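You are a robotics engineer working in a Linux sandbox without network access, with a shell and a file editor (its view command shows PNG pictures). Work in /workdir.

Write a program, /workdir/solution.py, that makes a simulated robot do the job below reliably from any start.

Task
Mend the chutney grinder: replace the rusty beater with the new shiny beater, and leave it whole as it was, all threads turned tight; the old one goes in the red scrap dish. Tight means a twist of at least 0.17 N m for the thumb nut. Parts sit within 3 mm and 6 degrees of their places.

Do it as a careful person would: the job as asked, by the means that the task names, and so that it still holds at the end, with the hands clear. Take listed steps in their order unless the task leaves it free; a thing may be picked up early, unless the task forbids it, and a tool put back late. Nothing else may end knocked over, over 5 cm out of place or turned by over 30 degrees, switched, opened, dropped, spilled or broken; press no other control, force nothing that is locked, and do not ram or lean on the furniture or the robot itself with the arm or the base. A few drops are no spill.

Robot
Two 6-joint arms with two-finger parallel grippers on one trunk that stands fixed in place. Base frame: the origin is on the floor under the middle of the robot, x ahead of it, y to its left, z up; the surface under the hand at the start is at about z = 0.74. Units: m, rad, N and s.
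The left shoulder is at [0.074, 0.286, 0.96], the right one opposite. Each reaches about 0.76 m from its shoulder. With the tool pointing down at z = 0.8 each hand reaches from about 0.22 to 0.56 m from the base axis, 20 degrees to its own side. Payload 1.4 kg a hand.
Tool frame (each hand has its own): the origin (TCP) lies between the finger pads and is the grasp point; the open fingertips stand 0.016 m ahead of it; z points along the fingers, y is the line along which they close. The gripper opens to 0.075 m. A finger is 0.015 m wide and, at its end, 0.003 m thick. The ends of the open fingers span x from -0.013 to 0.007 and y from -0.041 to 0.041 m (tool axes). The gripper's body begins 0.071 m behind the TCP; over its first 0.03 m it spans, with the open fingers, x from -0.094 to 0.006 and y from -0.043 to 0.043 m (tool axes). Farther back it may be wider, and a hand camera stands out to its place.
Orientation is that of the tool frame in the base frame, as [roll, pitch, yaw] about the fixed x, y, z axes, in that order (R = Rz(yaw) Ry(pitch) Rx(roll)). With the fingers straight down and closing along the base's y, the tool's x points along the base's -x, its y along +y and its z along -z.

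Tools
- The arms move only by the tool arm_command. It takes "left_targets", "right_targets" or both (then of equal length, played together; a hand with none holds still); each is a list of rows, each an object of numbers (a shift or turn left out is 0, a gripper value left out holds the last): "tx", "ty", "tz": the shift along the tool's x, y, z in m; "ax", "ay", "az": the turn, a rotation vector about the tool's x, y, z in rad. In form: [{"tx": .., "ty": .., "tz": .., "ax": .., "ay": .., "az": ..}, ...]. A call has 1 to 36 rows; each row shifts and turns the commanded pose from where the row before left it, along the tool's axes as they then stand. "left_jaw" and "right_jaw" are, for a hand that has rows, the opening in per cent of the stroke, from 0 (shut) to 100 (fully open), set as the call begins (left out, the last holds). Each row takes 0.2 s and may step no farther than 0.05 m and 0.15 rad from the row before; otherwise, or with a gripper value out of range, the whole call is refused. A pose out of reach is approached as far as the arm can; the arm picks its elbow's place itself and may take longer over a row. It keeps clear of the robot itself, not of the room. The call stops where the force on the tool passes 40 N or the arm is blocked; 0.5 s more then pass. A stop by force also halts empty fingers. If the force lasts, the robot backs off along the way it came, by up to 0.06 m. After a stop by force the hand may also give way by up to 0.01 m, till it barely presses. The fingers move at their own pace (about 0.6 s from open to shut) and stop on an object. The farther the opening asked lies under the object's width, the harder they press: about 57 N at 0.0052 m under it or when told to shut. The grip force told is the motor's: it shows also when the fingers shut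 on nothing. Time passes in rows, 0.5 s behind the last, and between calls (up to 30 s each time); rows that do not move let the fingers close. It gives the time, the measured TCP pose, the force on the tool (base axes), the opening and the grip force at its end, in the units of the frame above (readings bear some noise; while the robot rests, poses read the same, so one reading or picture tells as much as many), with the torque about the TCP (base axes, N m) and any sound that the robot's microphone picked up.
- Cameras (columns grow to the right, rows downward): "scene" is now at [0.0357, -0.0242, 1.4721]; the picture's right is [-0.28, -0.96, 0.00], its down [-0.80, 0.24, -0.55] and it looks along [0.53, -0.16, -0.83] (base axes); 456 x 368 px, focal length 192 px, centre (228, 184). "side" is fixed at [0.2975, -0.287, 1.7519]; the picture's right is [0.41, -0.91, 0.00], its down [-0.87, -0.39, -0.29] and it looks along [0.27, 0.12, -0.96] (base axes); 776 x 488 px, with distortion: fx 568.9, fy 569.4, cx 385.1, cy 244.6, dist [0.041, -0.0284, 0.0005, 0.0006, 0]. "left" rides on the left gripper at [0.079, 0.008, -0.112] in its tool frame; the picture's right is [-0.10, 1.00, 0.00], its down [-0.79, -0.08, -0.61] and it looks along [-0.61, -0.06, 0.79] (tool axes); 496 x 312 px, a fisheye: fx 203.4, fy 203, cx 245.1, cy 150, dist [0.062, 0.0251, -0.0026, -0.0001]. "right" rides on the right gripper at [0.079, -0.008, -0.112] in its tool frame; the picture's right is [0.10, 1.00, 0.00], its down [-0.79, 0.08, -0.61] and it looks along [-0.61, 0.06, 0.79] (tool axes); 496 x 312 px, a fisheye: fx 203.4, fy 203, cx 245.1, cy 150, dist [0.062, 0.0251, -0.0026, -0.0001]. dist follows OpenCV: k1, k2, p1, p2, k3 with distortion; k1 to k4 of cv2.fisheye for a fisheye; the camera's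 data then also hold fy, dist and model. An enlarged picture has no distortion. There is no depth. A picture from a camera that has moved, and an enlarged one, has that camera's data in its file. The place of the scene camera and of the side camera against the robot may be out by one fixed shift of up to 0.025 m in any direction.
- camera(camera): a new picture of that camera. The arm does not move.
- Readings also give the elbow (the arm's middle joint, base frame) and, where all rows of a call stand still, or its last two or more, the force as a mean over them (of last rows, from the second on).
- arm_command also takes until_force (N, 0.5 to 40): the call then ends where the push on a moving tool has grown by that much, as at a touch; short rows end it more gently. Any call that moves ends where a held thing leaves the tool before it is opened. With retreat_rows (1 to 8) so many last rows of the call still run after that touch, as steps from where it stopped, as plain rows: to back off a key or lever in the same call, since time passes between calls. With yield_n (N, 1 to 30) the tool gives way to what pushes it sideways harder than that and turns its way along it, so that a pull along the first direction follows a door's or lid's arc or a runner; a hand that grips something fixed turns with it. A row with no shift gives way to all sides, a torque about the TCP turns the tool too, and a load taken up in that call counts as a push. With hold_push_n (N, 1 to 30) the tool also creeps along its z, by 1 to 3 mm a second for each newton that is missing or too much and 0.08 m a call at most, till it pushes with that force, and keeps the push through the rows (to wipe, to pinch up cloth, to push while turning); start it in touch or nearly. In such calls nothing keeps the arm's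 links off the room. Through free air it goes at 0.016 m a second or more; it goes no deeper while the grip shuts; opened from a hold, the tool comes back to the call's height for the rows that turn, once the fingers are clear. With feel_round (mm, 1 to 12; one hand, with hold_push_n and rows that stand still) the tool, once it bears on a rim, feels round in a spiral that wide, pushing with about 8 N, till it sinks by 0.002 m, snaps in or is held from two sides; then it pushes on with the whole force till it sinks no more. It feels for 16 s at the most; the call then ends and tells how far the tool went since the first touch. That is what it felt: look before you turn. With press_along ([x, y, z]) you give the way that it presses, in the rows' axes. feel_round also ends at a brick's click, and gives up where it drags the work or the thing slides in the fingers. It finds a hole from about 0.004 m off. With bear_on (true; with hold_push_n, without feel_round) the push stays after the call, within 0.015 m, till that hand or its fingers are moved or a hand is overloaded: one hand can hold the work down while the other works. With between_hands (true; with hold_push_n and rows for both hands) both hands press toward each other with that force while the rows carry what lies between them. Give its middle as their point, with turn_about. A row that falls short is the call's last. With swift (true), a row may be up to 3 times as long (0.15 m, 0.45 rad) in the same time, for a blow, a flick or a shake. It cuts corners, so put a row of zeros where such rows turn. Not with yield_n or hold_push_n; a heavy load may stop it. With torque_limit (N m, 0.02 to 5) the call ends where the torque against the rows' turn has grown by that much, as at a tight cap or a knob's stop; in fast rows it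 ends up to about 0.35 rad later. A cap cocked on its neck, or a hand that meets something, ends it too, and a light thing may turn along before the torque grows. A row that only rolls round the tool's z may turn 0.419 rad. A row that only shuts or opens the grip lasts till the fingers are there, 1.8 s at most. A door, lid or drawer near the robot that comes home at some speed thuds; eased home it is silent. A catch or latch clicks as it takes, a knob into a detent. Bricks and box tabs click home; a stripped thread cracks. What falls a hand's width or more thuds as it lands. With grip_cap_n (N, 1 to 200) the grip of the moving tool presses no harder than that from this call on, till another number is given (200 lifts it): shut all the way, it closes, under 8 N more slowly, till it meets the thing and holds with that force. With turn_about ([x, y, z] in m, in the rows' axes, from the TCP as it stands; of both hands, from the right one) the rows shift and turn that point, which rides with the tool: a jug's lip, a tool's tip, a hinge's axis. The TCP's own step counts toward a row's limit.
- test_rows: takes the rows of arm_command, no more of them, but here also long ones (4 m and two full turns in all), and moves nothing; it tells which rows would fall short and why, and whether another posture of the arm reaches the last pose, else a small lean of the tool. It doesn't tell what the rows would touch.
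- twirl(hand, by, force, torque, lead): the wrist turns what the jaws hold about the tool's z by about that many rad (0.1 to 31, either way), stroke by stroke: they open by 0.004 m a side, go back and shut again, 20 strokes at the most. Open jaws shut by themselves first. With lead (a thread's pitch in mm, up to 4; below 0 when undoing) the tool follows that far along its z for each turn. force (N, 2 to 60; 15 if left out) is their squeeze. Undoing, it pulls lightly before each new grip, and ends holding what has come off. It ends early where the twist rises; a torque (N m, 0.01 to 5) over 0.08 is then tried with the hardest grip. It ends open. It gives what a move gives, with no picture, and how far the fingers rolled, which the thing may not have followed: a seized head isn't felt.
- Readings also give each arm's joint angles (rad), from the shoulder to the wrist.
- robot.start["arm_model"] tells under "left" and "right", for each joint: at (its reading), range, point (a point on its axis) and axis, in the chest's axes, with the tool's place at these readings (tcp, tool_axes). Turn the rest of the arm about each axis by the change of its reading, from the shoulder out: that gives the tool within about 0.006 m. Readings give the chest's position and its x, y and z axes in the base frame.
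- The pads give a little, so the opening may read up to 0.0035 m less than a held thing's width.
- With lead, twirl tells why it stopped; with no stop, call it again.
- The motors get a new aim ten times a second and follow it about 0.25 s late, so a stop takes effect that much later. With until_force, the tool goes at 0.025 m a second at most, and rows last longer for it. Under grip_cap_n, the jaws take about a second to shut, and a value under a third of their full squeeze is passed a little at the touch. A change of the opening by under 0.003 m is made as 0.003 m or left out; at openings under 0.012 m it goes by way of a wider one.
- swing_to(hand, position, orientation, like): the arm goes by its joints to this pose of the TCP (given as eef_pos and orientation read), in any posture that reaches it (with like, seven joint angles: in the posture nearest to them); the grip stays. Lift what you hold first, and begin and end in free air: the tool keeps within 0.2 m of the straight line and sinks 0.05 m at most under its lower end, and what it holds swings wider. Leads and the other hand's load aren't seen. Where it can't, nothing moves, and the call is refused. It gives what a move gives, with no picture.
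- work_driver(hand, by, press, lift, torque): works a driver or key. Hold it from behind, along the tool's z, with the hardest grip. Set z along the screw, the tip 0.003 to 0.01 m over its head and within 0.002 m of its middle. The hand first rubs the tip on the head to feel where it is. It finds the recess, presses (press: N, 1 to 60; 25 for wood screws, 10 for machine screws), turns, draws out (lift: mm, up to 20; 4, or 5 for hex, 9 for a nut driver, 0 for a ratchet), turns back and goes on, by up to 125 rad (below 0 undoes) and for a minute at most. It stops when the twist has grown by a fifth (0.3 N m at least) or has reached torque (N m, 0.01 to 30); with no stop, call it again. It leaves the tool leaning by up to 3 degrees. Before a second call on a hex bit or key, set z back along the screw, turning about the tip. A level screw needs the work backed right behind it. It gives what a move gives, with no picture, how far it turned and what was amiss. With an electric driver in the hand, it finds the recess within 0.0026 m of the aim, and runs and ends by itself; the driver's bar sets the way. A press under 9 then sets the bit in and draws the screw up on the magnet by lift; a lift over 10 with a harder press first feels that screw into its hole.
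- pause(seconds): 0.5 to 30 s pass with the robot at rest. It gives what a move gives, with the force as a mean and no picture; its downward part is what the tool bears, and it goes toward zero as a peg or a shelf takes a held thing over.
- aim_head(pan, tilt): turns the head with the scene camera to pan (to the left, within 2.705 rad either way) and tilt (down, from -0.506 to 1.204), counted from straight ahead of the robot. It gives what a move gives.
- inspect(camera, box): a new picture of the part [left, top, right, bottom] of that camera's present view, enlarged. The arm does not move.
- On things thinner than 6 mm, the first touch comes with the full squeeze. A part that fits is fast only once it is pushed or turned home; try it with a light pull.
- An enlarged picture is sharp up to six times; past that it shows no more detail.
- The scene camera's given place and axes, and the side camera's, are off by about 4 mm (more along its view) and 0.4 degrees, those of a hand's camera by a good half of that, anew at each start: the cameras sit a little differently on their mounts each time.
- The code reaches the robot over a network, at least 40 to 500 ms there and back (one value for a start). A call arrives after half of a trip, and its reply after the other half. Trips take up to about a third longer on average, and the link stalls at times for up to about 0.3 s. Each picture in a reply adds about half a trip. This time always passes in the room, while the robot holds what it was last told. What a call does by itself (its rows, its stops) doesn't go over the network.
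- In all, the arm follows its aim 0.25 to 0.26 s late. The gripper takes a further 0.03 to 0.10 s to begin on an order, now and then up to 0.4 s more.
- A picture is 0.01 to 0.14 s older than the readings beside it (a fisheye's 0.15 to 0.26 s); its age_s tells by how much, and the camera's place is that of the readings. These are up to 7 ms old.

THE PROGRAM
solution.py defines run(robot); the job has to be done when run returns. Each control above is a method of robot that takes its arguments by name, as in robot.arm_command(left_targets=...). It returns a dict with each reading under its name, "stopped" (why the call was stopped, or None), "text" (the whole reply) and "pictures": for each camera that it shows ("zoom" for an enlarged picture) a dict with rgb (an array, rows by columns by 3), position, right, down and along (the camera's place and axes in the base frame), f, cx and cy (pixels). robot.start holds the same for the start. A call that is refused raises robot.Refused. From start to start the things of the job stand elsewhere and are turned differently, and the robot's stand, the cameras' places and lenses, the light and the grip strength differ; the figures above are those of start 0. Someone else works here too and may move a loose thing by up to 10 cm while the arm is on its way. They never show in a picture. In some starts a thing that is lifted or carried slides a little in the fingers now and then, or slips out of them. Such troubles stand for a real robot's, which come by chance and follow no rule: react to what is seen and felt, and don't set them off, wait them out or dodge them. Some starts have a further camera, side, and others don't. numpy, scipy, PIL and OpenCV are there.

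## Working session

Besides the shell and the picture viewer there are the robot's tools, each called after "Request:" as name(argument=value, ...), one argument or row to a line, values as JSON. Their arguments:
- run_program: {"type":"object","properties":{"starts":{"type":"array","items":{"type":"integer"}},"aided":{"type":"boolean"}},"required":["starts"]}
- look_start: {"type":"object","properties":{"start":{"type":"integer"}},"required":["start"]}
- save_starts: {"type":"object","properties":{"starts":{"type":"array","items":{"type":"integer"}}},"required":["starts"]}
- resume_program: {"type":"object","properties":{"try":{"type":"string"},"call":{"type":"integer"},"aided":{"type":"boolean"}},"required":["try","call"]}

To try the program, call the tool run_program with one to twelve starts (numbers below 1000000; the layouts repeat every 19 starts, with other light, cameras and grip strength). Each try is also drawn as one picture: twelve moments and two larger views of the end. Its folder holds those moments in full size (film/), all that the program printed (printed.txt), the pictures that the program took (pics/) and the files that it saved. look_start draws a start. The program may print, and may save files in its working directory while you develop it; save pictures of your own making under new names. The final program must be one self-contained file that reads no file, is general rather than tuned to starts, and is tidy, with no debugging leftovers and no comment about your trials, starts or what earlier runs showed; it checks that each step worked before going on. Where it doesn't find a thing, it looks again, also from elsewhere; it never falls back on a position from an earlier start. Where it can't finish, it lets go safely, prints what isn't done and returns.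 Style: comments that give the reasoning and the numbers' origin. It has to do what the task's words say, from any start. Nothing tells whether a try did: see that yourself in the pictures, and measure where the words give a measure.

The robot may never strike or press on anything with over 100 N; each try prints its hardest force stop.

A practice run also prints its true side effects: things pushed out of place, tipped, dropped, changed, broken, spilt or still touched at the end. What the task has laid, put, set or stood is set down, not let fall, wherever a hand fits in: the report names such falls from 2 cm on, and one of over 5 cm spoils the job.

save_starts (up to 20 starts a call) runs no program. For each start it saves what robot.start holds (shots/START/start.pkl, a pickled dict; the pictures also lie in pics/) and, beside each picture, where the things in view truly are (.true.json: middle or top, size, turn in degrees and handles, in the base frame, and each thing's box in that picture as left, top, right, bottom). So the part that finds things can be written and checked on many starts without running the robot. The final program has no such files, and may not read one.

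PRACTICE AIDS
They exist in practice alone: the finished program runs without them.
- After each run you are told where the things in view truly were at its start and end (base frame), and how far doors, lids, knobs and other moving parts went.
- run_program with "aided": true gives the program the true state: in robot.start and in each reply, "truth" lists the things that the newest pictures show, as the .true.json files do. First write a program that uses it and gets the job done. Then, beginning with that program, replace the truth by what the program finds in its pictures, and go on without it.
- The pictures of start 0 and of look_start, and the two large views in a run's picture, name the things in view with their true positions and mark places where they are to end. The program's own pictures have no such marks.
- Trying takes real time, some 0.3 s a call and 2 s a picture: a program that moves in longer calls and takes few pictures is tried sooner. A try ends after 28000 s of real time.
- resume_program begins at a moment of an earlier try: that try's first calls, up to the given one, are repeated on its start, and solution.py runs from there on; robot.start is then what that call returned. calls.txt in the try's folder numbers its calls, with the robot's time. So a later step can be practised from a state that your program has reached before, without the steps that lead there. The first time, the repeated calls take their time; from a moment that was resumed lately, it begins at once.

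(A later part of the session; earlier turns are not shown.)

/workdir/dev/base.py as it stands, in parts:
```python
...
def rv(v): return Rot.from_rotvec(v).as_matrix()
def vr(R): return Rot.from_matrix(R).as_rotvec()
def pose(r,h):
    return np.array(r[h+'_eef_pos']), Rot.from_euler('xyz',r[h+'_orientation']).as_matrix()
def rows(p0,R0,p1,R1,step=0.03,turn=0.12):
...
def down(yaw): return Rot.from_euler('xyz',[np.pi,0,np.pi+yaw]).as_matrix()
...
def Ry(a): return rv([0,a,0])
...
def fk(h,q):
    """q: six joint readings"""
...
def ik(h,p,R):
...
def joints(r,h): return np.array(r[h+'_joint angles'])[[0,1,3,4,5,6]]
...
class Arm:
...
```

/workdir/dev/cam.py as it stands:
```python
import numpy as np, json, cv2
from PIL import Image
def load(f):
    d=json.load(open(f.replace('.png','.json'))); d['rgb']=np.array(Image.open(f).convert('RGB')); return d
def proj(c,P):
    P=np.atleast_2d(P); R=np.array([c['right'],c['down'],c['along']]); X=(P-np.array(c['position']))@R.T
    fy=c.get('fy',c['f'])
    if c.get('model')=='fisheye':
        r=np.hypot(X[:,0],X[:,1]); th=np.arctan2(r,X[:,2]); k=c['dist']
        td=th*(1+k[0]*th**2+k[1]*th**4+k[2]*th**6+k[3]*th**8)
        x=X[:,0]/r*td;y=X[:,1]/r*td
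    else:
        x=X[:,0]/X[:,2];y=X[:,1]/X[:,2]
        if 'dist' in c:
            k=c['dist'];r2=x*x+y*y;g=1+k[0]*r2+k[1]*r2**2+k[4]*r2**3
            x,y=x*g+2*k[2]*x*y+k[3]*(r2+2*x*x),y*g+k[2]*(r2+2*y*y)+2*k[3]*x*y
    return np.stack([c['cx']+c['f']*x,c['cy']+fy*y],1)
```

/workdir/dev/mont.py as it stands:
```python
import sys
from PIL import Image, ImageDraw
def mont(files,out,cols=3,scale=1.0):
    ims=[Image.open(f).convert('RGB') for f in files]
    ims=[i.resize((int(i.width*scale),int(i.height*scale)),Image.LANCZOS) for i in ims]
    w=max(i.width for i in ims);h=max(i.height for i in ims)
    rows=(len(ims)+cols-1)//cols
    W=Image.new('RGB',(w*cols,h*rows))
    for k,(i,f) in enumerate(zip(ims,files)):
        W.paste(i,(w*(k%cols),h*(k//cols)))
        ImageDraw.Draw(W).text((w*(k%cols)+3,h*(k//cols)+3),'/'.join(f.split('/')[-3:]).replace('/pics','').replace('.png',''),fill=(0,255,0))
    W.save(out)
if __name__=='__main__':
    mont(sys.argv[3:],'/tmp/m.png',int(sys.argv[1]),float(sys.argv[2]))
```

View /tmp/m.png

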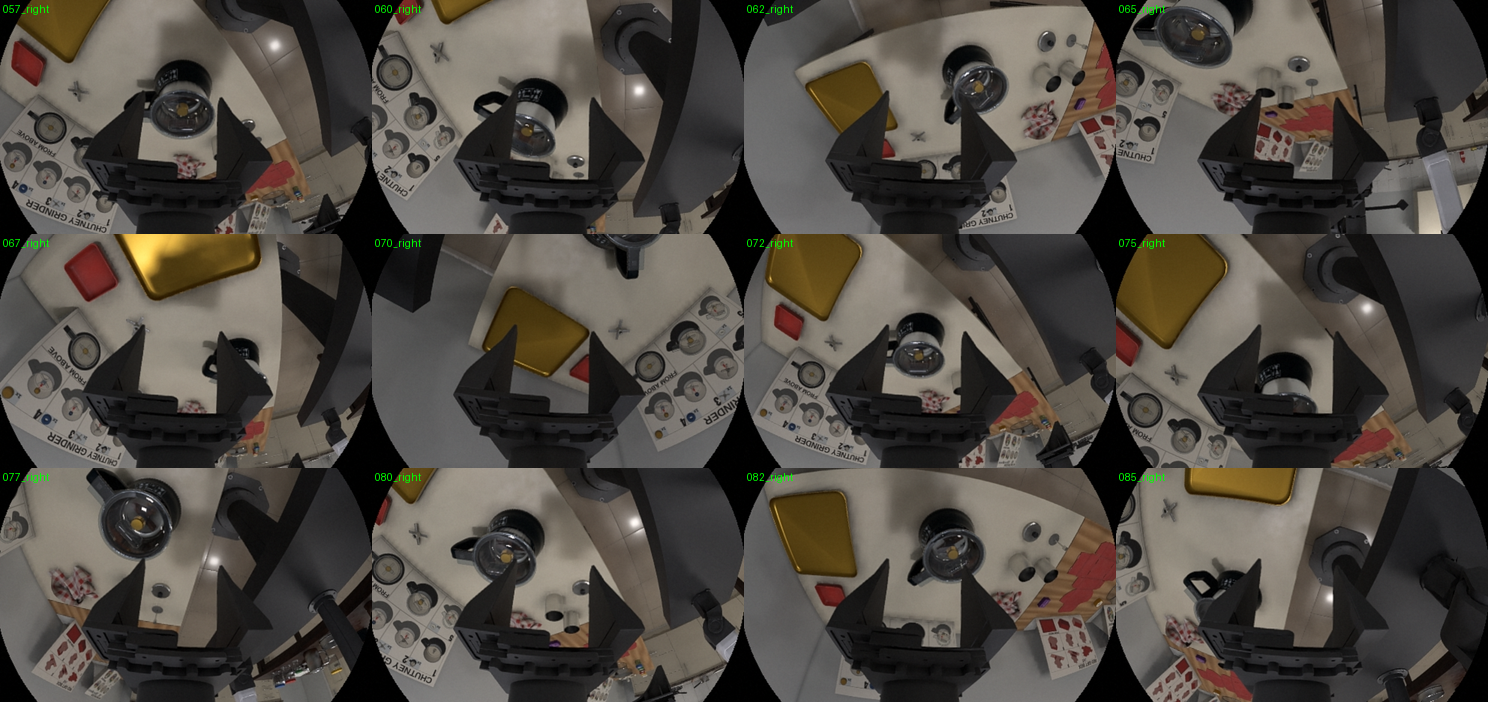

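```bash
cd /workdir; cat > dev/sfm.py <<'E'
import sys; sys.path.insert(0,'/workdir/dev')
from base import *
from scipy.optimize import least_squares
from scipy.sparse import lil_matrix
import scipy.sparse as sp, scipy.sparse.linalg as spl
def bearing(c,uv):
    x=(uv[:,0]-c['cx'])/c['f'];y=(uv[:,1]-c['cy'])/c['fy'];td=np.hypot(x,y);th=td.copy();k=c['dist']
    for _ in range(8):
        t2=th*th
        th-=(th*(1+t2*(k[0]+t2*(k[1]+t2*(k[2]+t2*k[3]))))-td)/(1+t2*(3*k[0]+t2*(5*k[1]+t2*(7*k[2]+t2*9*k[3]))))
    s=np.sin(th)/np.maximum(td,1e-9)
    return np.stack([x*s,y*s,np.cos(th)],1)
def camR(c):
    R=np.array([c['right'],c['down'],c['along']]).T
    u,_,v=np.linalg.svd(R);return u@v
def feats(c,mask):
    g=cv2.cvtColor(c['rgb'],cv2.COLOR_RGB2GRAY)
    g=cv2.resize(g,None,fx=2,fy=2,interpolation=cv2.INTER_CUBIC)
    kp,de=cv2.SIFT_create(contrastThreshold=0.012,enable_precise_upscale=True).detectAndCompute(g,cv2.resize(mask,None,fx=2,fy=2,interpolation=cv2.INTER_NEAREST))
    uv=np.array([k.pt for k in kp])/2+0.25
    de=np.sqrt(de/de.sum(1,keepdims=True))
    return uv,de.astype(np.float32),np.array([k.size for k in kp])/2
def skew(v):
    S=np.zeros(v.shape[:-1]+(3,3));S[...,0,1]=-v[...,2];S[...,0,2]=v[...,1];S[...,1,0]=v[...,2];S[...,1,2]=-v[...,0];S[...,2,0]=-v[...,1];S[...,2,1]=v[...,0];return S
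def sfm(pics):
    G=np.array([cv2.cvtColor(c['rgb'],cv2.COLOR_RGB2GRAY) for c in pics]).astype(float)
    mask=(np.percentile(G,75,axis=0)>62).astype(np.uint8); mask=cv2.erode(cv2.morphologyEx(mask,cv2.MORPH_OPEN,np.ones((7,7))),np.ones((9,9)))*255
    cv2.imwrite('/tmp/mask.png',mask)
    F=[feats(c,mask) for c in pics];B=[bearing(c,f[0]) for c,f in zip(pics,F)]
    Rs=np.array([camR(c) for c in pics]);Ps=np.array([c['position'] for c in pics])
    print([len(b) for b in B])
    N=len(pics);par={}
    def find(a):
        while par.setdefault(a,a)!=a: par[a]=par[par[a]];a=par[a]
        return a
    for i in range(N):
        for j in range(i):
            S=F[i][1]@F[j][1].T;o=np.argpartition(-S,1,axis=1)[:,:2];s=np.take_along_axis(S,o,1);d=np.sqrt(np.maximum(2-2*s,0))
            ok=(d[:,0]<0.75*d[:,1])&(S.argmax(0)[o[:,0]]==np.arange(len(S)))
            a=np.nonzero(ok)[0];b=o[a,0]
            if len(a)<15: continue
            u=B[i][a]@Rs[i].T;v=B[j][b]@Rs[j].T;t=Ps[j]-Ps[i];t/=np.linalg.norm(t)
            k=np.abs(np.cross(u,v)@t)<0.12;a=a[k];b=b[k]
            if len(a)<15: continue
            def res(x): return np.cross(B[i][a]@(rv(x[:3])@Rs[i]).T,B[j][b]@Rs[j].T)@((t+x[3:])/np.linalg.norm(t+x[3:]))
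            x=np.zeros(6)
            for sc in(0.02,0.004): x=least_squares(lambda x:np.r_[res(x),x*0.01],x,loss='cauchy',f_scale=sc).x
            k=np.abs(res(x))<0.004
            if k.sum()<15: continue
            for p,q in zip(a[k],b[k]): par[find((i,p))]=find((j,q))
    T={}
    for a in list(par): T.setdefault(find(a),[]).append(a)
    T=[t for t in T.values() if len(t)>=3 and len({i for i,_ in t})==len(t)]
    ci=np.array([i for t in T for i,_ in t]);pi=np.array([n for n,t in enumerate(T) for _ in t]);b=np.array([B[i][k] for t in T for i,k in t])
    sz=np.array([F[i][2][k] for t in T for i,k in t])
    print(len(T),len(ci))
    return ba(Rs,Ps,ci,pi,b,sz)
def tri(Rs,Ps,ci,pi,b,w):
    d=np.einsum('nij,nj->ni',Rs[ci],b);M=(np.eye(3)-d[:,:,None]*d[:,None,:])*w[:,None,None]
    A=np.zeros((pi.max()+1,3,3));y=np.zeros((pi.max()+1,3));np.add.at(A,pi,M);np.add.at(y,pi,np.einsum('nij,nj->ni',M,Ps[ci]))
    return np.linalg.solve(A+1e-9*np.eye(3),y[...,None])[...,0]
def ba(R0,P0,ci,pi,b,sz):
    Rs=R0.copy();Ps=P0.copy();N=len(Rs);X=tri(Rs,Ps,ci,pi,b,np.ones(len(ci)));M=len(X)
    for it in range(40):
        sc=max(0.03*0.75**it,0.002)
        v=X[pi]-Ps[ci];L=np.linalg.norm(v,axis=1);u=v/L[:,None];d=np.einsum('nij,nj->ni',Rs[ci],b)
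        r=u-d;e=np.linalg.norm(r,axis=1);w=1/np.sqrt(1+(e/sc)**2)/0.002/np.maximum(1,sz/4)
        if it>20: w*=e<0.01
        JX=(np.eye(3)-u[:,:,None]*u[:,None,:])/L[:,None,None];Jc=np.concatenate([skew(d),-JX],2)
        n=len(ci);rr=np.arange(3*n).reshape(n,3,1)
        J=sp.coo_matrix(((np.concatenate([Jc,JX],2)*w[:,None,None]).ravel(),(np.broadcast_to(rr,(n,3,9)).ravel(),np.broadcast_to(np.concatenate([6*ci[:,None]+np.arange(6),6*N+3*pi[:,None]+np.arange(3)],1)[:,None,:],(n,3,9)).ravel())),shape=(3*n,6*N+3*M)).tocsr()
        pw=np.r_[np.tile([1/0.1]*3+[1/0.03]*3,N),np.ones(3*M)*3]**2
        pr=np.r_[np.concatenate([np.array([vr(Rs[i]@R0[i].T) for i in range(N)]),Ps-P0],1).ravel(),np.zeros(3*M)]
        dx=-spl.spsolve((J.T@J+sp.diags(pw)).tocsc(),J.T@(r*w[:,None]).ravel()+pw*pr)
        dc=dx[:6*N].reshape(N,6);Rs=Rot.from_rotvec(dc[:,:3]).as_matrix()@Rs;Ps=Ps+dc[:,3:];X=X+dx[6*N:].reshape(M,3)
    print('median err px',np.median(e)*203,'inl',(e<0.005).mean())
    return dict(Rs=Rs,Ps=Ps,X=X,R0=R0,P0=P0,ci=ci,pi=pi,b=b,e=e,cnt=np.bincount(ci[e<0.005],minlength=N))
if __name__=='__main__':
    log=pickle.load(open(sys.argv[1]+'/log.pkl','rb'))
    S=sfm([l['pic'] for l in log]);pickle.dump(S,open(sys.argv[1]+'/sfm.pkl','wb'));print(S['cnt'])
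E
time python3 dev/sfm.py runs/003_start0
cat > dev/fit.py <<'E'
from sfm import *
d=sys.argv[1];h=sys.argv[2]
log=pickle.load(open(d+'/log.pkl','rb'));S=pickle.load(open(d+'/sfm.pkl','rb'))
ok=np.nonzero(S['cnt']>40)[0]
Q=np.array([joints(l['r'],h) for l in log])
he=[]
for l in log:
    p,R=pose(l['r'],h);he.append(np.r_[vr(R.T@camR(l['pic'])),R.T@(l['pic']['position']-p)])
he=np.array(he);print('handeye',he.mean(0),he.std(0));he=he.mean(0)
Q=np.array([ik(h,l['pic']['position']-camR(l['pic'])@rv(he[:3]).T@he[3:],camR(l['pic'])@rv(he[:3]).T) for l in log])
def res(x,mode):
    o=[]
    for i in ok:
        q=Q[i]+x[:6]
        if mode>=1: q=q+x[19:25]*(Q[i]-Q.mean(0))
        p,R=fk(h,q);Pc=p+R@(he[3:]+x[6:9]);Rc=R@rv(x[9:12])@rv(he[:3])
        G=rv(x[12:15]);c=np.array([.4,-.1,.9])
        o.append(np.r_[vr(G@S['Rs'][i]@Rc.T)*57.3,((1+x[18])*G@(S['Ps'][i]-c)+c+x[15:18]-Pc)*1000])
    return np.array(o)
print('raw',res(np.zeros(25),0).std(0))
for mode in(0,1):
    r=least_squares(lambda x:np.r_[(res(x,mode)*[5,5,5,1,1,1]).ravel(),x*np.r_[[10]*6,[500]*3,[300]*3,[10]*3,[10]*3,10,[10]*6]],np.zeros(25))
    x=r.x;print('dq deg',np.degrees(x[:6]),'he',x[6:9]*1000,np.degrees(x[9:12]),'G',np.degrees(x[12:15]),x[15:19],'gain',x[19:]);o=res(x,mode);print(o.std(0))
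    if mode==0:
      for i,k in zip(ok,o): print(i,S['cnt'][i],Q[i].round(2),k.round(2))
E
python3 dev/fit.py runs/003_start0 right
```

```text
[2390, 1772, 1337, 2277, 1759, 1569, 2210, 1647, 2209, 2302, 1581, 1376, 1789, 1503, 1433, 2429, 1408, 1816, 1703, 1521, 1529, 1151, 1667, 1211, 1282, 2360, 2255, 1401, 2178, 571, 1450, 1484, 1322, 1882, 1563, 2062, 1707, 1772, 1736, 2608, 1594, 1561, 2120, 1832, 1758]
2890 18290
median err px 0.17300832472324498 inl 0.9025697102241662
[608 350 291 423 318 303 556 341 379 470 351 273 422 324 428 534 404 295 359 341 316 275 404 165 379 318 369 279 481  33 409 276 370 291 295 489 432 288 335 685 461 366 519 214 289]
handeye [-0.5334 -0.4831  1.4164  0.0798 -0.0083 -0.1119] [0.0013 0.0009 0.0007 0.0005 0.0004 0.0002]
raw [0.4402 0.6115 0.2139 3.1572 2.6926 3.3742]
dq deg [ 0.0172  0.982  -0.0175 -3.0182 -1.3238  0.2872] he [ 3.1421  1.7029 -3.5949] [ 0.0149 -0.0402 -0.0373] G [ 1.7499 -1.3848 -0.1561] [ 0.0133  0.0149 -0.0062  0.0461] gain [0. 0. 0. 0. 0. 0.]
[0.0832 0.1362 0.1108 0.3707 0.5972 0.5995]
0 608 [ 0.49  0.37  1.5   1.27  1.57 -0.25] [ 0.02  0.04 -0.19 -0.09 -0.32  0.59]
1 350 [ 0.56  0.12  1.98  0.95  1.69 -0.68] [ 0.07  0.15 -0.12  0.19 -0.28 -0.03]
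2 291 [0.34 0.19 1.56 1.4  1.58 0.66] [-0.08  0.01  0.17 -0.4   0.58  0.38]
3 423 [ 0.87  0.11  1.84  0.73  1.47 -0.12] [-0.21  0.08 -0.12  0.83 -1.21  0.7 ]
4 318 [ 0.    0.68  1.01  1.44  1.57 -1.1 ] [ 0.08  0.02 -0.06  0.29 -0.17 -0.16]
5 303 [0.01 0.37 1.37 1.43 1.59 1.08] [ 0.01 -0.04 -0.05  0.1  -0.86 -0.57]
6 556 [ 0.5   0.11  1.68  1.36  1.57 -0.15] [-0.05 -0.02 -0.   -0.53  0.24  0.48]
7 341 [ 0.41  0.31  1.83  1.21  1.54 -0.41] [ 0.08 -0.41  0.08  0.3   0.84 -0.36]
8 379 [ 0.72  0.39  1.4   1.34  1.56 -0.95] [ 0.04  0.12 -0.07  0.5  -0.23  0.19]
9 470 [ 0.73  0.41  1.37  1.36  1.56 -0.15] [-0.12  0.1  -0.03  0.42 -0.03  0.4 ]
10 351 [0.42 0.42 1.29 1.42 1.57 0.39] [-0.02 -0.02  0.03 -0.3   0.08 -0.28]
11 273 [ 0.44 -0.19  2.25  1.07  1.76 -1.26] [ 0.23  0.01  0.07 -0.36 -0.23  0.34]
12 422 [0.49 0.08 1.98 1.09 1.58 0.17] [-0.05 -0.07 -0.1   0.21 -0.13  0.48]
13 324 [0.65 0.58 1.41 1.46 1.44 0.24] [ 0.11 -0.41  0.02  0.06  0.23 -1.29]
14 428 [-0.16  0.36  1.52  1.27  1.57  0.17] [ 0.05 -0.1  -0.07 -0.45 -0.11 -0.46]
15 534 [0.4  0.72 0.95 1.38 1.57 0.12] [-0.02  0.14  0.07 -0.03  0.5  -0.16]
16 404 [ 0.03  0.33  1.67  1.15  1.57 -0.31] [-0.   -0.02 -0.09  0.25  0.04 -0.29]
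17 295 [0.37 0.63 1.09 1.27 1.54 1.34] [-0.01  0.17  0.1  -0.34 -0.27 -0.17]
18 359 [0.36 0.64 1.1  1.4  1.57 0.33] [-0.04  0.13 -0.15  0.55 -0.2  -0.68]
19 341 [ 0.2   0.5   1.45  1.11  1.72 -0.06] [ 0.1   0.16 -0.07  0.42 -0.33 -0.39]
20 316 [-0.18 -0.15  2.13  1.16  1.58  0.66] [-0.1  -0.16  0.11 -0.44  0.35 -0.09]
21 275 [-0.   -0.16  1.99  1.    1.69  0.11] [ 0.08 -0.03 -0.02 -0.43  0.44 -0.14]
22 404 [-0.02  0.51  1.34  1.28  1.58  0.25] [-0.03 -0.07  0.19 -0.13  0.89 -0.79]
23 165 [0.66 0.43 1.41 1.19 1.7  1.33] [ 0.09  0.23  0.24 -0.11 -1.51  0.39]
24 379 [-0.07  0.24  1.5   1.39  1.58  0.04] [-0.03 -0.17 -0.09 -0.45  0.47 -0.82]
25 318 [ 0.71  0.07  1.81  1.31  1.36 -1.38] [-0.06 -0.17 -0.05 -0.27 -1.21  1.33]
26 369 [ 0.54  0.72  0.96  1.46  1.56 -0.45] [-0.01  0.13  0.15 -0.09  0.71 -0.18]
27 279 [0.37 0.49 1.34 1.34 1.69 0.45] [ 0.05  0.07  0.15 -0.33  0.77 -0.29]
28 481 [ 0.53  0.34  1.49  1.31  1.57 -0.44] [-0.11  0.06 -0.15  0.24 -0.31  0.56]
30 409 [-0.13  0.22  1.65  1.27  1.57  0.21] [-0.01 -0.11 -0.09 -0.01 -0.1  -0.91]
31 276 [ 0.6   0.36  1.58  1.27  1.83 -1.15] [ 0.1   0.11 -0.1   0.29 -0.25 -0.09]
32 370 [ 0.18  0.4   1.6   1.16  1.58 -0.  ] [-0.07  0.    0.08  0.14  0.54 -0.08]
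33 291 [ 0.94  0.12  1.98  0.78  1.63 -0.12] [-0.11  0.2   0.08 -0.65 -0.12  0.83]
34 295 [0.29 0.04 1.93 1.17 1.57 0.86] [ 0.02 -0.08 -0.04 -0.06 -0.31 -0.47]
35 489 [ 0.47 -0.22  2.2   0.67  1.35 -1.07] [-0.19  0.05  0.09 -0.24  0.15  1.  ]
36 432 [ 0.17  0.45  1.55  1.14  1.57 -0.45] [ 0.08 -0.01  0.07  0.43  0.33 -0.22]
37 288 [ 0.26  0.06  1.74  1.28  1.43 -1.44] [-0.1  -0.05 -0.15 -0.01 -1.42  1.6 ]
38 335 [0.11 0.15 1.6  1.39 1.57 1.23] [-0.01  0.04  0.22 -0.57  0.58  0.68]
39 685 [ 0.6   0.46  1.37  1.28  1.56 -0.03] [-0.03  0.14 -0.03  0.09  0.01  0.68]
40 461 [ 0.23  0.04  1.93  1.18  1.57 -0.18] [ 0.02 -0.08 -0.1  -0.26  0.23 -0.41]
41 366 [ 0.07  0.68  1.16  1.25  1.55 -0.24] [-0.07 -0.01  0.15  0.2   1.34 -0.61]
42 519 [0.7  0.26 1.63 1.25 1.57 0.24] [-0.02  0.08  0.06 -0.32  0.6  -0.03]
43 214 [ 0.84  0.62  1.29  1.35  1.44 -0.22] [-0.03 -0.19 -0.16  0.77 -0.01 -0.09]
44 289 [-0.01  0.62  1.28  1.25  1.57 -1.47] [ 0.08 -0.02  0.02  0.61 -0.29 -0.59]
dq deg [ 0.0172  0.6643 -0.1195 -2.5945 -1.3275  0.2837] he [ 2.8091  1.7541 -2.5355] [ 0.0273 -0.0578 -0.0379] G [ 1.7468 -1.397  -0.1551] [ 0.0121  0.0142 -0.0045  0.0424] gain [-0.0012  0.0017 -0.0051 -0.0117 -0.016  -0.0009]
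[0.0627 0.1004 0.1066 0.326  0.546  0.4957]
real	2m44.883s
user	3m18.323s
sys	0m5.350s
```

```bash
cd /workdir; cat > /tmp/a.py <<'E'
import sys; sys.path.insert(0,'dev')
from sfm import *
from cam import *
d='runs/003_start0';h='right'
log=pickle.load(open(d+'/log.pkl','rb'));S=pickle.load(open(d+'/sfm.pkl','rb'))
G=rv(np.radians([1.7499,-1.3848,-0.1561]));c=np.array([.4,-.1,.9])
f=lambda P:1.0461*(P-c)@G.T+c+[0.0133,0.0149,-0.0062]
X=f(S['X']);cnt=np.bincount(S['pi'][S['e']<0.003],minlength=len(X))
k=(cnt>=6)&(abs(X[:,2]-0.74)<0.012)&(X[:,0]>0.3)&(X[:,0]<0.9)&(abs(X[:,1])<0.9)
print(k.sum());P=X[k];A=np.c_[P[:,:2]-[.45,0],np.ones(k.sum())]
r=least_squares(lambda x:A@x-P[:,2],[0,0,.74],loss='cauchy',f_scale=0.001);print(r.x,np.median(abs(r.fun)))
dq=np.radians([0.0172,0.982,-0.0175,-3.0182,-1.3238,0.2872])
for l in log[:6]:
    q=joints(l['r'],h);p,R=fk(h,q);p2,R2=fk(h,q+dq);print((p2-p)*1000,(p2+R2@[0.0031,0.0017,-0.0036]-p)*1000,np.degrees(vr(R2@R.T)))
out=[]
for i in(0,1,2,3,8,9):
    cc=dict(log[i]['pic']);R=G@S['Rs'][i];cc.update(position=f(S['Ps'][i]),right=R[:,0],down=R[:,1],along=R[:,2])
    u0=proj(cc,[0.423,-0.076,0.8])[0].astype(int);im=cv2.resize(cc['rgb'],None,fx=4,fy=4,interpolation=cv2.INTER_CUBIC)
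    a=np.linspace(0,2*np.pi,60)
    for r,z,col in[(0.012,0.836,(0,255,0)),(0.062,0.851,(255,0,0)),(0.07,0.74,(0,255,255))]:
        for u in proj(cc,np.stack([0.423+r*np.cos(a),-0.076+r*np.sin(a),z+0*a],1)): cv2.circle(im,tuple(int(round(v*4-0.5)) for v in u),1,col,-1)
    Image.fromarray(im).crop((u0[0]*4-250,u0[1]*4-250,u0[0]*4+250,u0[1]*4+250)).save(f'/tmp/o{i}.png');out.append(f'/tmp/o{i}.png')
from mont import mont
mont(out,'/tmp/m.png',3,1)
E
python3 /tmp/a.py
```

```text
117
[ 0.011  -0.009   0.7379] 0.004305137747793175
[ 9.0926  9.5499 -7.4511] [ 5.5581  8.599  -3.9779] [ 2.1379 -1.1854 -0.2388]
[ 7.8695  9.6608 -5.9848] [ 4.6668  7.3601 -2.8369] [ 2.2502 -1.0509 -0.1137]
[11.2929  8.3456 -5.53  ] [ 8.7874 10.8379 -1.9285] [ 1.9378 -1.4907 -0.2428]
[ 4.6081 11.8623 -1.8516] [ 0.902   8.8931 -0.146 ] [ 2.3862 -0.3135  0.3799]
[12.3972  4.1479 -8.4773] [ 9.3388  2.0463 -5.0583] [ 1.3408 -2.042  -0.2388]
[13.2316  4.2156 -5.7925] [13.1955  7.7291 -2.1712] [ 1.348  -2.039  -0.2733]
```

View /tmp/m.png

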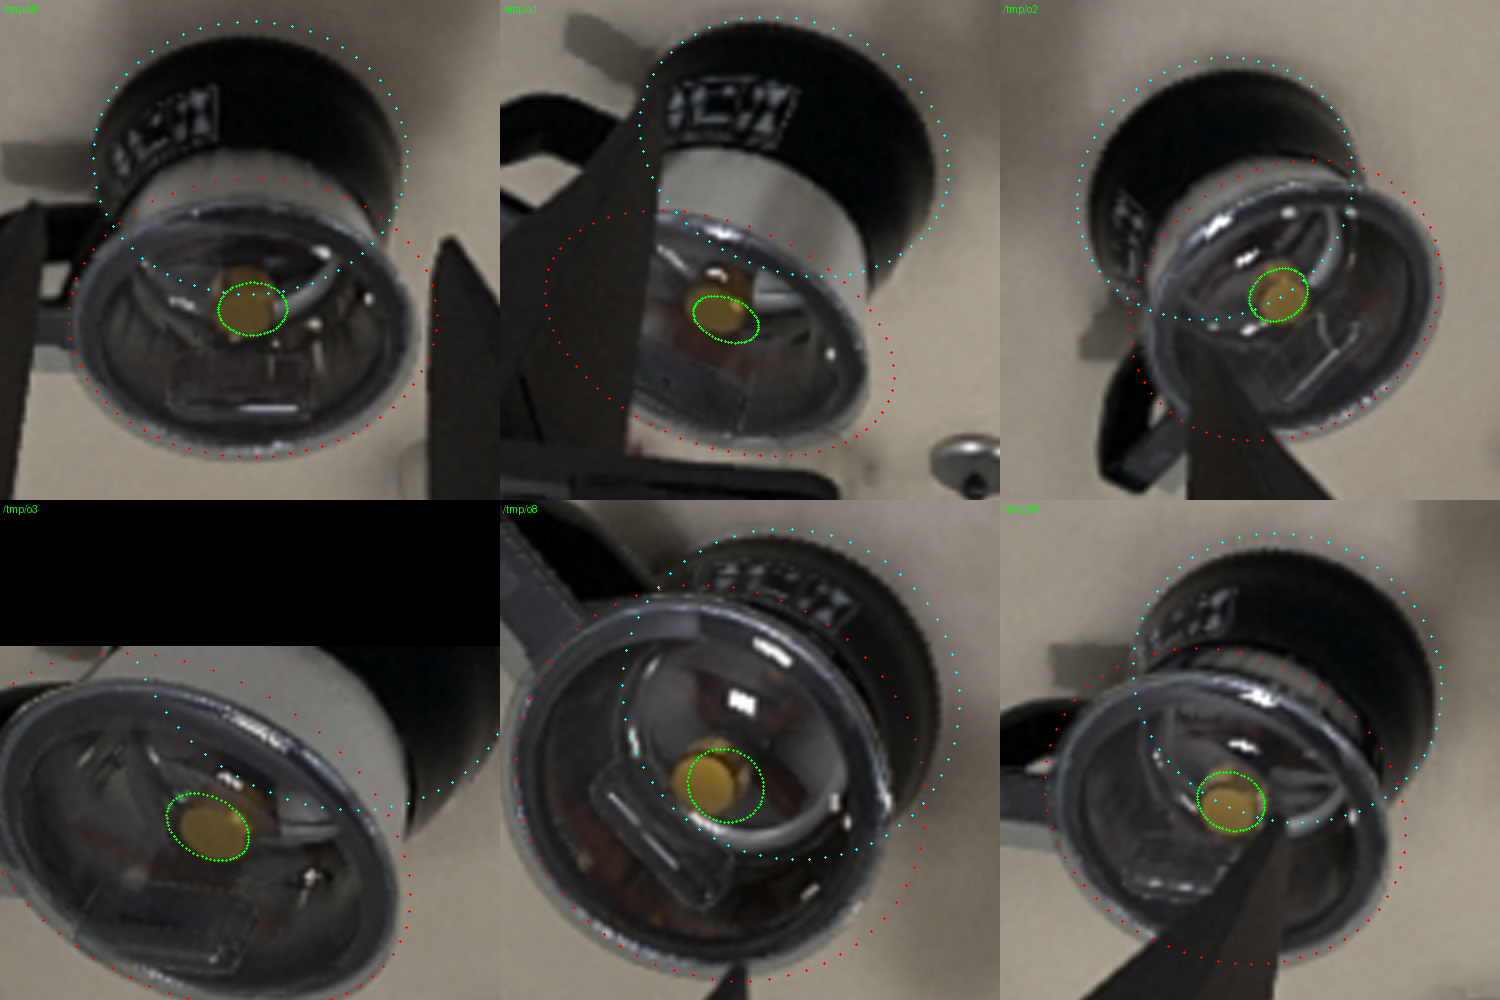

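```bash
cd /workdir; cat >> /tmp/a.py <<'E'
A=np.zeros((3,3));y=np.zeros(3)
for i,uv in zip((0,1,2,3,8,9),[(245,313),(215,313),(283,297),(212,333),(202,286),(230,306)]):
    cc=dict(log[i]['pic']);R=G@S['Rs'][i];cc.update(position=f(S['Ps'][i]),right=R[:,0],down=R[:,1],along=R[:,2])
    u0=proj(cc,[0.423,-0.076,0.8])[0].astype(int)
    d=R@bearing(cc,np.array([u0+(np.array(uv)-250)/4]))[0];M=np.eye(3)-np.outer(d,d);A+=M;y+=M@cc['position']
print(np.linalg.solve(A,y))
E
python3 /tmp/a.py | tail -1
cat >> dev/base.py <<'E'
import sys
sys.stdout=open('out.txt','w',buffering=1) if os.path.exists('.link') else sys.stdout
class TArm(Arm):
    """works in the true frame: dq are the joint offsets"""
    def __init__(s,robot,h,dq,cmd=None):
        s.robot=robot;s.h=h;s.r=robot.start;s.dq=dq
        s.c=pose(s.r,h);s.p,s.R=s.true(*s.c)
        if cmd is not None: s.p,s.R=cmd;s.c=s.raw(*cmd)
    def true(s,p,R): return fk(s.h,ik(s.h,p,R)+s.dq)
    def raw(s,p,R): return fk(s.h,ik(s.h,p,R)-s.dq)
    def now(s): return s.true(*pose(s.r,s.h))
    def sync(s): s.c=pose(s.r,s.h);s.p,s.R=s.true(*s.c)
    def go(s,p=None,R=None,jaw=None,step=0.03,turn=0.12,still=0,**kw):
        p=s.p if p is None else np.array(p,float);R=s.R if R is None else R
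        w=vr(s.R.T@R);n=int(max(1,np.ceil(np.linalg.norm(p-s.p)/step),np.ceil(np.linalg.norm(w)/turn)))
        rr=[]
        for i in range(1,n+1):
            c=s.raw(s.p+(p-s.p)*i/n,s.R@rv(w*i/n));rr+=rows(*s.c,*c,0.05,0.149);s.c=c
        rr+=[{'tx':0.}]*still
        if jaw is not None: kw[s.h+'_jaw']=jaw
        while rr:
            s.r=s.robot.arm_command(**{s.h+'_targets':rr[:36]},**kw); rr=rr[36:]
            if s.r['stopped']: break
        s.p,s.R=p,R
        return s.r
    def show(s,tag=''):
        r=s.r;h=s.h;p,R=s.now()
        extra=[l for l in r['text'].split('\n') if not l.startswith(('left_','right_','chest','head','t:')) and 'joints allow' not in l]
        print(tag,'t',r['t'],'p',p,'err',((p-s.p)*1000).round(1),np.degrees(vr(R@s.R.T)).round(1),'F',r[h+'_ft_force'],'T',r[h+'_torque'],'w',r[h+'_width'],'g',r[h+'_grip_force'],extra or '')
def truth(robot,names,r=None):
    r=r or robot.camera(camera='side')
    for t in r['truth']:
        if t['name'] in names: print('   ',t['name'],t.get('centre'),t.get('yaw'),t.get('tilt'))
E
cat > dev/e2.py <<'E'
def run(robot):
    L=Arm(robot,'left');L.go([0.25,0.35,1.0],down(0))
    a=TArm(robot,'right',np.radians([0.0172,0.982,-0.0175,-3.0182,-1.3238,0.2872]))
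    # gripper seen from the scene camera
    a.go([0.33,-0.2,1.0],down(1.57));robot.inspect(camera='scene',box=[200,130,330,240])
    for j in (100,50,0):
        a.go(jaw=j,still=4);a.show('jaw');robot.inspect(camera='right',box=[175,95,315,183])
    a.go(jaw=100)
    R=Ry(-0.6)@down(0)
    a.go([0.5,-0.27,0.9],R)
    for p in ([0.6,-0.272,0.80],[0.635,-0.272,0.79]):
        a.go(p,R,still=2);a.show('beater');c=robot.camera(camera='right')['pictures']['right']
        import sys;sys.path.insert(0,'/workdir/dev')
        from cam import proj
        u=proj(c,[0.635,-0.277,0.753])[0]
        robot.inspect(camera='right',box=[int(v) for v in (u[0]-80,u[1]-55,u[0]+80,u[1]+45)])
    a.go([0.5,-0.27,0.9],R)
    robot.inspect(camera='side',box=[420,210,510,270])
    robot.inspect(camera='side',box=[365,0,495,82])
    robot.inspect(camera='side',box=[470,120,600,202])
    robot.inspect(camera='side',box=[350,70,480,152])
E
cat dev/base.py dev/e2.py > solution.py
```

```text
[ 0.4312 -0.072   0.8276]
```

Request:
run_program(
  starts=[0],
  aided=true,
)

```text
start 0: the program ran to its end; ended at 28 s after 22 calls; force stops 0; side effects: none; picture: runs/004_start0/film.png
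truly, at the start (base frame, m): chutney jar middle [0.44, -0.092, 0.795], turned -46.0 degrees; shiny beater middle [0.64, -0.272, 0.749], turned -55.0 degrees; sealing collar middle [0.423, -0.076, 0.813], turned -46.0 degrees; thumb nut middle [0.423, -0.076, 0.827], turned -46.0 degrees; chutney jar lid middle [0.435, -0.088, 0.864], turned -46.0 degrees; rusty beater middle [0.423, -0.076, 0.799], turned -46.0 degrees; scrap dish top [0.666, -0.438, 0.744], turned 180.0 degrees; filter lid middle [0.373, 0.162, 0.753], turned -90.0 degrees; brass tray middle [0.448, -0.433, 0.748], turned -90.0 degrees; filter pot middle [0.473, 0.157, 0.775], turned -90.0 degrees; pressing disc middle [0.378, 0.262, 0.769], turned -90.0 degrees; pierced cup middle [0.473, 0.262, 0.773], turned -90.0 degrees
truly, at the end (base frame, m): chutney jar middle [0.44, -0.092, 0.795], turned -46.0 degrees; shiny beater middle [0.64, -0.272, 0.749], turned -55.0 degrees; thumb nut middle [0.423, -0.076, 0.827], turned -46.0 degrees; chutney jar lid middle [0.435, -0.088, 0.864], turned -46.0 degrees; rusty beater middle [0.423, -0.076, 0.799], turned -46.0 degrees; scrap dish top [0.666, -0.438, 0.744], turned 180.0 degrees; brass tray middle [0.448, -0.433, 0.748], turned -90.0 degrees; red scrap dish middle [0.666, -0.438, 0.751], turned 180.0 degrees; pressing disc middle [0.378, 0.262, 0.769], turned -90.0 degrees; pierced cup middle [0.473, 0.262, 0.773], turned -90.0 degrees; filter lid middle [0.373, 0.162, 0.753], turned -90.0 degrees; red gift box right inner wall middle [0.443, 0.468, 0.741], turned to 0.0 degrees (shut 90.0, open 0.0); red gift box right front ear middle [0.354, 0.555, 0.741], turned to -0.0 degrees (shut 90.0, open 0.0); leaflet middle [0.833, -0.182,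 0.889], turned -93.0 degrees; red gift box right wall top middle [0.443, 0.505, 0.741], turned to 0.0 degrees (shut 90.0, open 0.0); red gift box right outer wall middle [0.443, 0.542, 0.741], turned to -0.0 degrees (shut 90.0, open 0.0)
truly, parts that move: red gift box right inner wall turns from 90 (shut) to 0 (open) degrees: 0 at the start, 0 to 0 on the way, 0 at the end; red gift box right front ear turns from 90 (shut) to 0 (open) degrees: -0 at the start, -0 to -0 on the way, -0 at the end; red gift box right wall top turns from 90 (shut) to 0 (open) degrees: 0 at the start, 0 to 0 on the way, 0 at the end; red gift box right outer wall turns from 90 (shut) to 0 (open) degrees: -0 at the start, -0 to -0 on the way, -0 at the end
```

```bash
cd /workdir; cat runs/004_start0/out.txt; cd runs/004_start0/pics; python3 /workdir/dev/mont.py 3 1 $(ls *_zoom.png | head -6); cp /tmp/m.png /tmp/m1.png;  python3 /workdir/dev/mont.py 2 1 $(ls *_zoom.png | tail -4)
```

```text
jaw t 8.5 p [ 0.3303 -0.1982  1.0003] err [0.3 1.8 0.3] [ 0.2  0.1 -0.2] F [1.5, 0.9, 0.3] T [0.05, 0.01, -0.04] w 0.075 g 0.1 
jaw t 10.8 p [ 0.3302 -0.1987  1.    ] err [ 0.2  1.3 -0. ] [ 0.2  0.2 -0.3] F [2.2, 1.4, 1.9] T [-0.01, -0.02, 0.01] w 0.038 g 0.0 
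jaw t 13.2 p [ 0.3302 -0.1992  1.0001] err [0.2 0.8 0.1] [ 0.2  0.2 -0.3] F [0.9, 0.3, -2.0] T [0.01, -0.01, 0.01] w 0.0 g 43.1 
beater t 20.8 p [ 0.5977 -0.2712  0.8009] err [-2.3  0.8  0.9] [-0.1  0.3 -0.1] F [-5.0, -0.8, 0.8] T [-0.02, 0.05, -0.03] w 0.075 g 0.0 
beater t 23.2 p [ 0.6345 -0.2708  0.7912] err [-0.5  1.2  1.2] [-0.  -0.4 -0.2] F [-3.0, 0.1, 1.7] T [0.01, 0.03, -0.05] w 0.075 g 0.0 
```

View /tmp/m1.png

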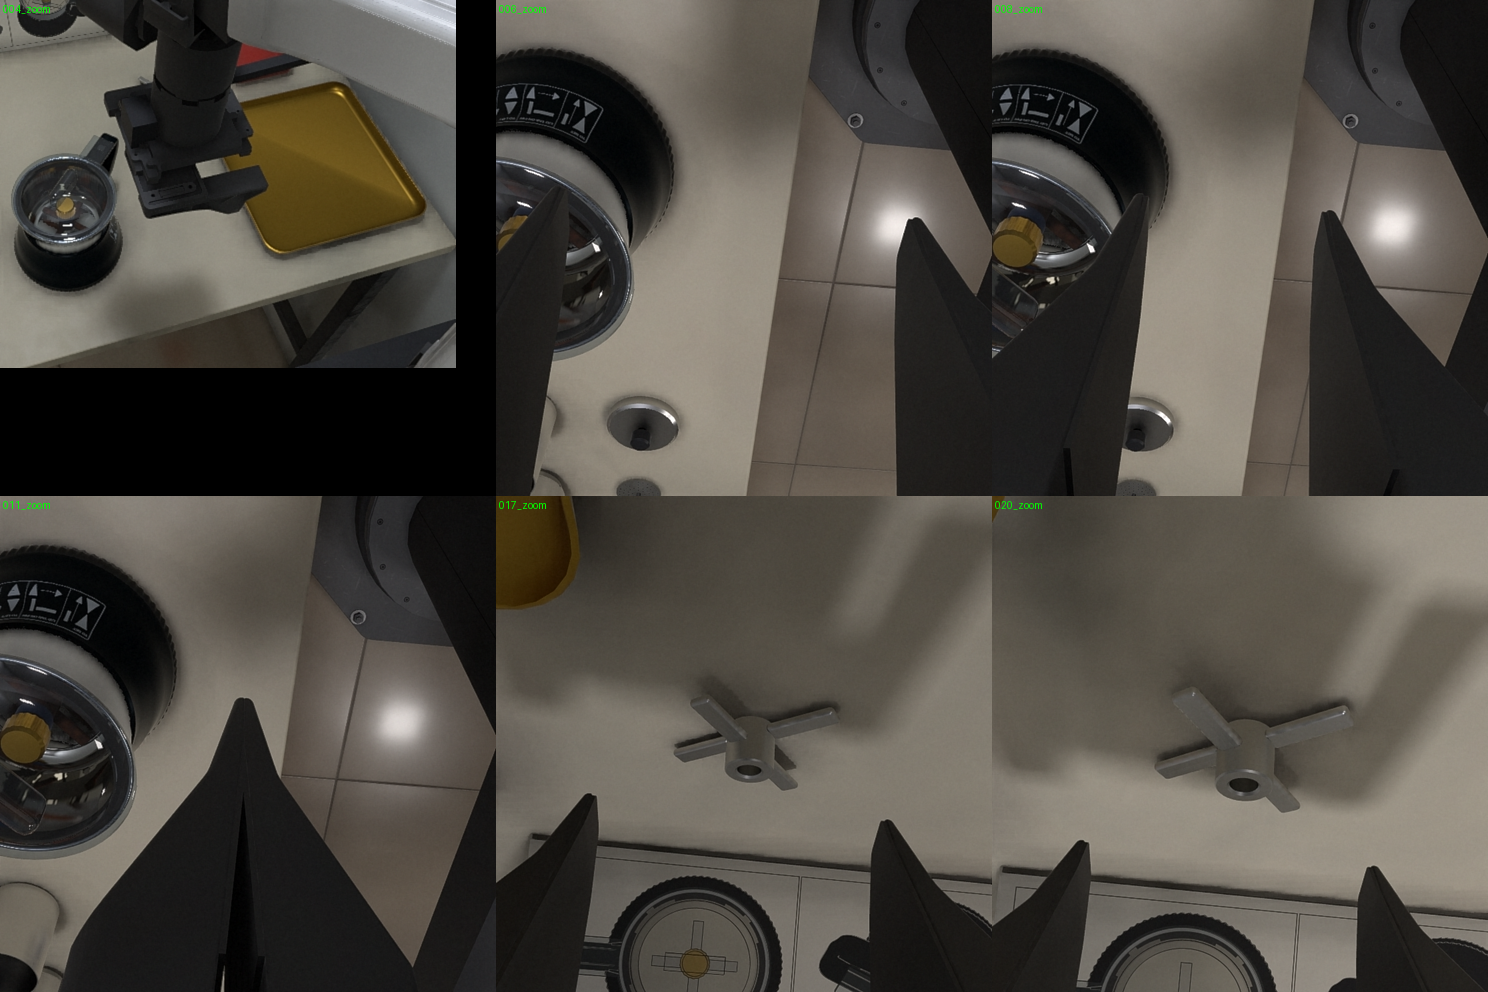

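View /tmp/m.png

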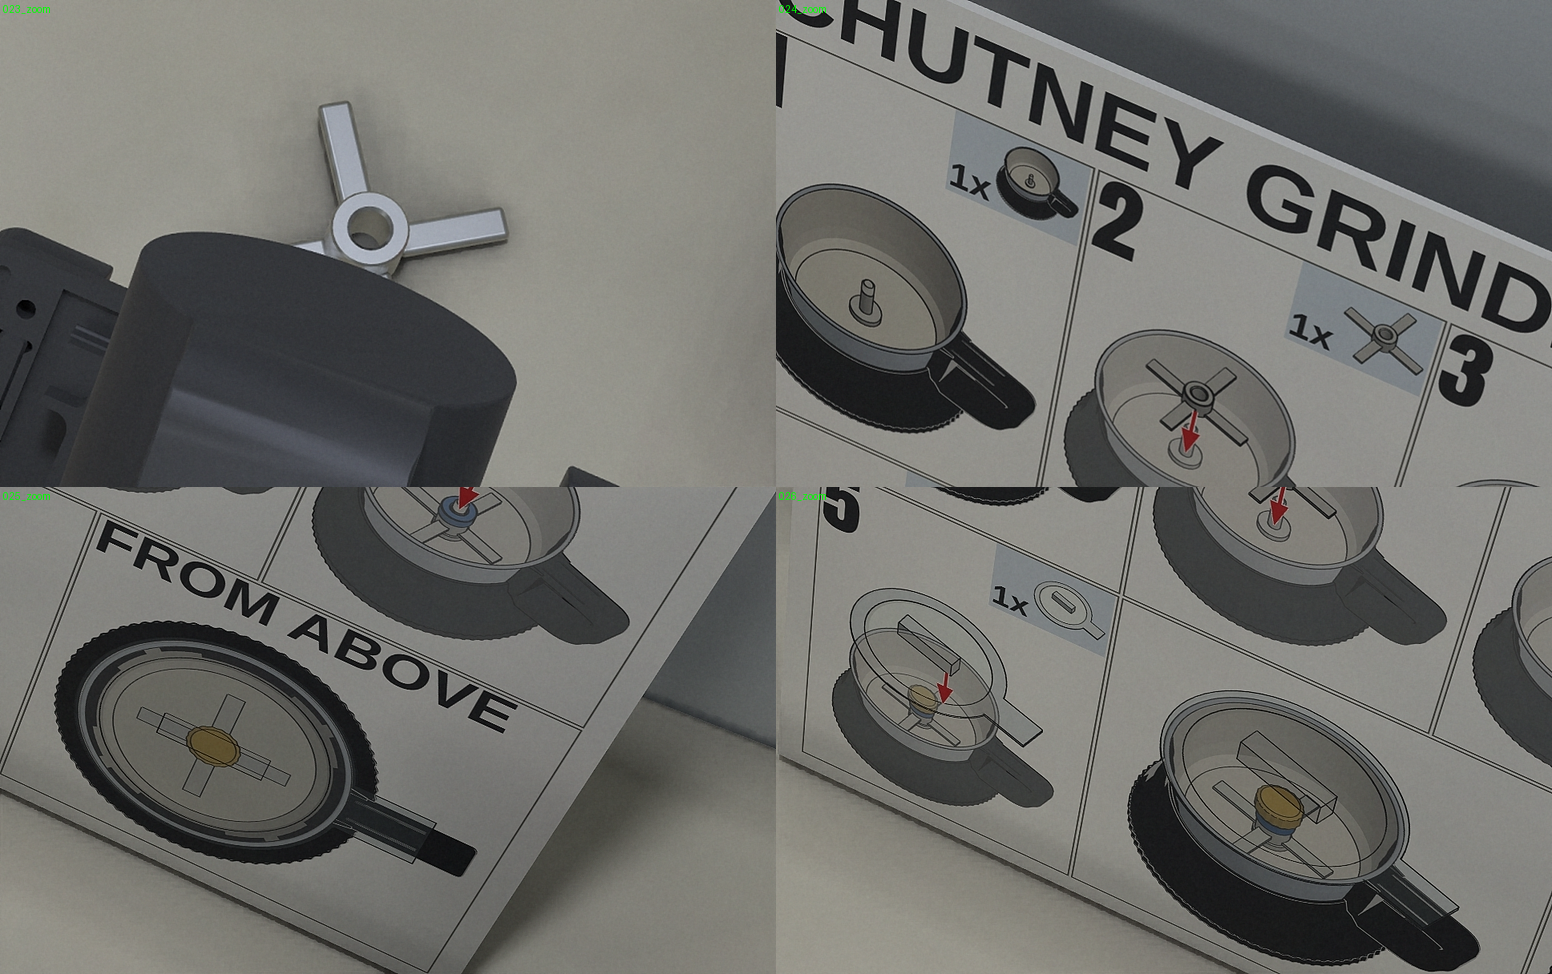

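```bash
cd /workdir; cat > dev/e2.py <<'E'
def run(robot):
    import sys;sys.path.insert(0,'/workdir/dev')
    from cam import proj
    L=Arm(robot,'left');L.go([0.25,0.35,1.0],down(0))
    a=TArm(robot,'right',np.radians([0.0172,0.982,-0.0175,-3.0182,-1.3238,0.2872]))
    def look(P,w):
        c=robot.camera(camera='right')['pictures']['right']
        u=proj(c,P)[0]
        robot.inspect(camera='right',box=[int(v) for v in (u[0]-w,u[1]-w,u[0]+w,u[1]+w)])
    a.go([0.40,-0.2,0.93],down(1.4))
    a.go([0.41,-0.19,0.81],down(1.4),still=2);a.show()
    look([0.41,-0.135,0.76],50);look([0.425,-0.13,0.845],60);look([0.48,-0.135,0.83],60)
    a.go([0.40,-0.2,0.93],down(1.4))
    a.go([0.48,-0.15,0.90],down(1.4),still=2);a.show()
    look([0.48,-0.135,0.85],60)
E
cat dev/base.py dev/e2.py > solution.py
```

```text
(no output)
```

Request:
run_program(
  starts=[0],
  aided=true,
)

```text
start 0: the program ran to its end; ended at 15 s after 13 calls; force stops 0; side effects: none; picture: runs/005_start0/film.png
truly, at the start (base frame, m): chutney jar middle [0.44, -0.092, 0.795], turned -46.0 degrees; shiny beater middle [0.64, -0.272, 0.749], turned -55.0 degrees; sealing collar middle [0.423, -0.076, 0.813], turned -46.0 degrees; thumb nut middle [0.423, -0.076, 0.827], turned -46.0 degrees; chutney jar lid middle [0.435, -0.088, 0.864], turned -46.0 degrees; rusty beater middle [0.423, -0.076, 0.799], turned -46.0 degrees; scrap dish top [0.666, -0.438, 0.744], turned 180.0 degrees; filter lid middle [0.373, 0.162, 0.753], turned -90.0 degrees; brass tray middle [0.448, -0.433, 0.748], turned -90.0 degrees; filter pot middle [0.473, 0.157, 0.775], turned -90.0 degrees; pressing disc middle [0.378, 0.262, 0.769], turned -90.0 degrees; pierced cup middle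 [0.473, 0.262, 0.773], turned -90.0 degrees
truly, at the end (base frame, m): chutney jar middle [0.44, -0.092, 0.795], turned -46.0 degrees; shiny beater middle [0.64, -0.272, 0.749], turned -55.0 degrees; sealing collar middle [0.423, -0.076, 0.813], turned -46.0 degrees; thumb nut middle [0.423, -0.076, 0.827], turned -46.0 degrees; chutney jar lid middle [0.435, -0.088, 0.864], turned -46.0 degrees; rusty beater middle [0.423, -0.076, 0.799], turned -46.0 degrees; scrap dish top [0.666, -0.438, 0.744], turned 180.0 degrees; pressing disc middle [0.378, 0.262, 0.769], turned -90.0 degrees; brass tray middle [0.448, -0.433, 0.748], turned -90.0 degrees; pierced cup middle [0.473, 0.262, 0.773], turned -90.0 degrees; filter lid middle [0.373, 0.162, 0.753], turned -90.0 degrees; filter pot middle [0.473, 0.157, 0.775], turned -90.0 degrees; red gift box right inner wall middle [0.443, 0.468, 0.741], turned to 0.0 degrees (shut 90.0, open 0.0); red gift box right front ear middle [0.354, 0.555, 0.741], turned to -0.0 degrees (shut 90.0, open 0.0); leaflet middle [0.833, -0.182, 0.889], turned -93.0 degrees; red gift box right wall top middle [0.443, 0.505, 0.741], turned to 0.0 degrees (shut 90.0, open 0.0)
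truly, parts that move: red gift box right inner wall turns from 90 (shut) to 0 (open) degrees: 0 at the start, 0 to 0 on the way, 0 at the end; red gift box right front ear turns from 90 (shut) to 0 (open) degrees: -0 at the start, -0 to -0 on the way, -0 at the end; red gift box right wall top turns from 90 (shut) to 0 (open) degrees: 0 at the start, 0 to 0 on the way, 0 at the end; red gift box right outer wall turns from 90 (shut) to 0 (open) degrees: -0 at the start, -0 to -0 on the way, -0 at the end
```

```bash
cd /workdir; cat runs/005_start0/out.txt; cd runs/005_start0/pics; python3 -c "
from PIL import Image;import glob
for i,f in enumerate(sorted(glob.glob('*zoom.png'))): Image.open(f).rotate(180).save(f'/tmp/z{i}.png')"; python3 /workdir/dev/mont.py 2 1.4 /tmp/z[0-3].png
```

```text
 t 8.1 p [ 0.4082 -0.1905  0.8112] err [-1.8 -0.5  1.2] [ 0.2 -0.   0.1] F [0.3, -0.2, 1.1] T [0.0, 0.06, 0.01] w 0.075 g 0.1 
 t 14.2 p [ 0.4813 -0.1492  0.9009] err [1.3 0.8 0.9] [ 0.3 -0.1 -0. ] F [-4.8, -2.5, -0.5] T [0.03, 0.0, 0.02] w 0.075 g 0.1 
```

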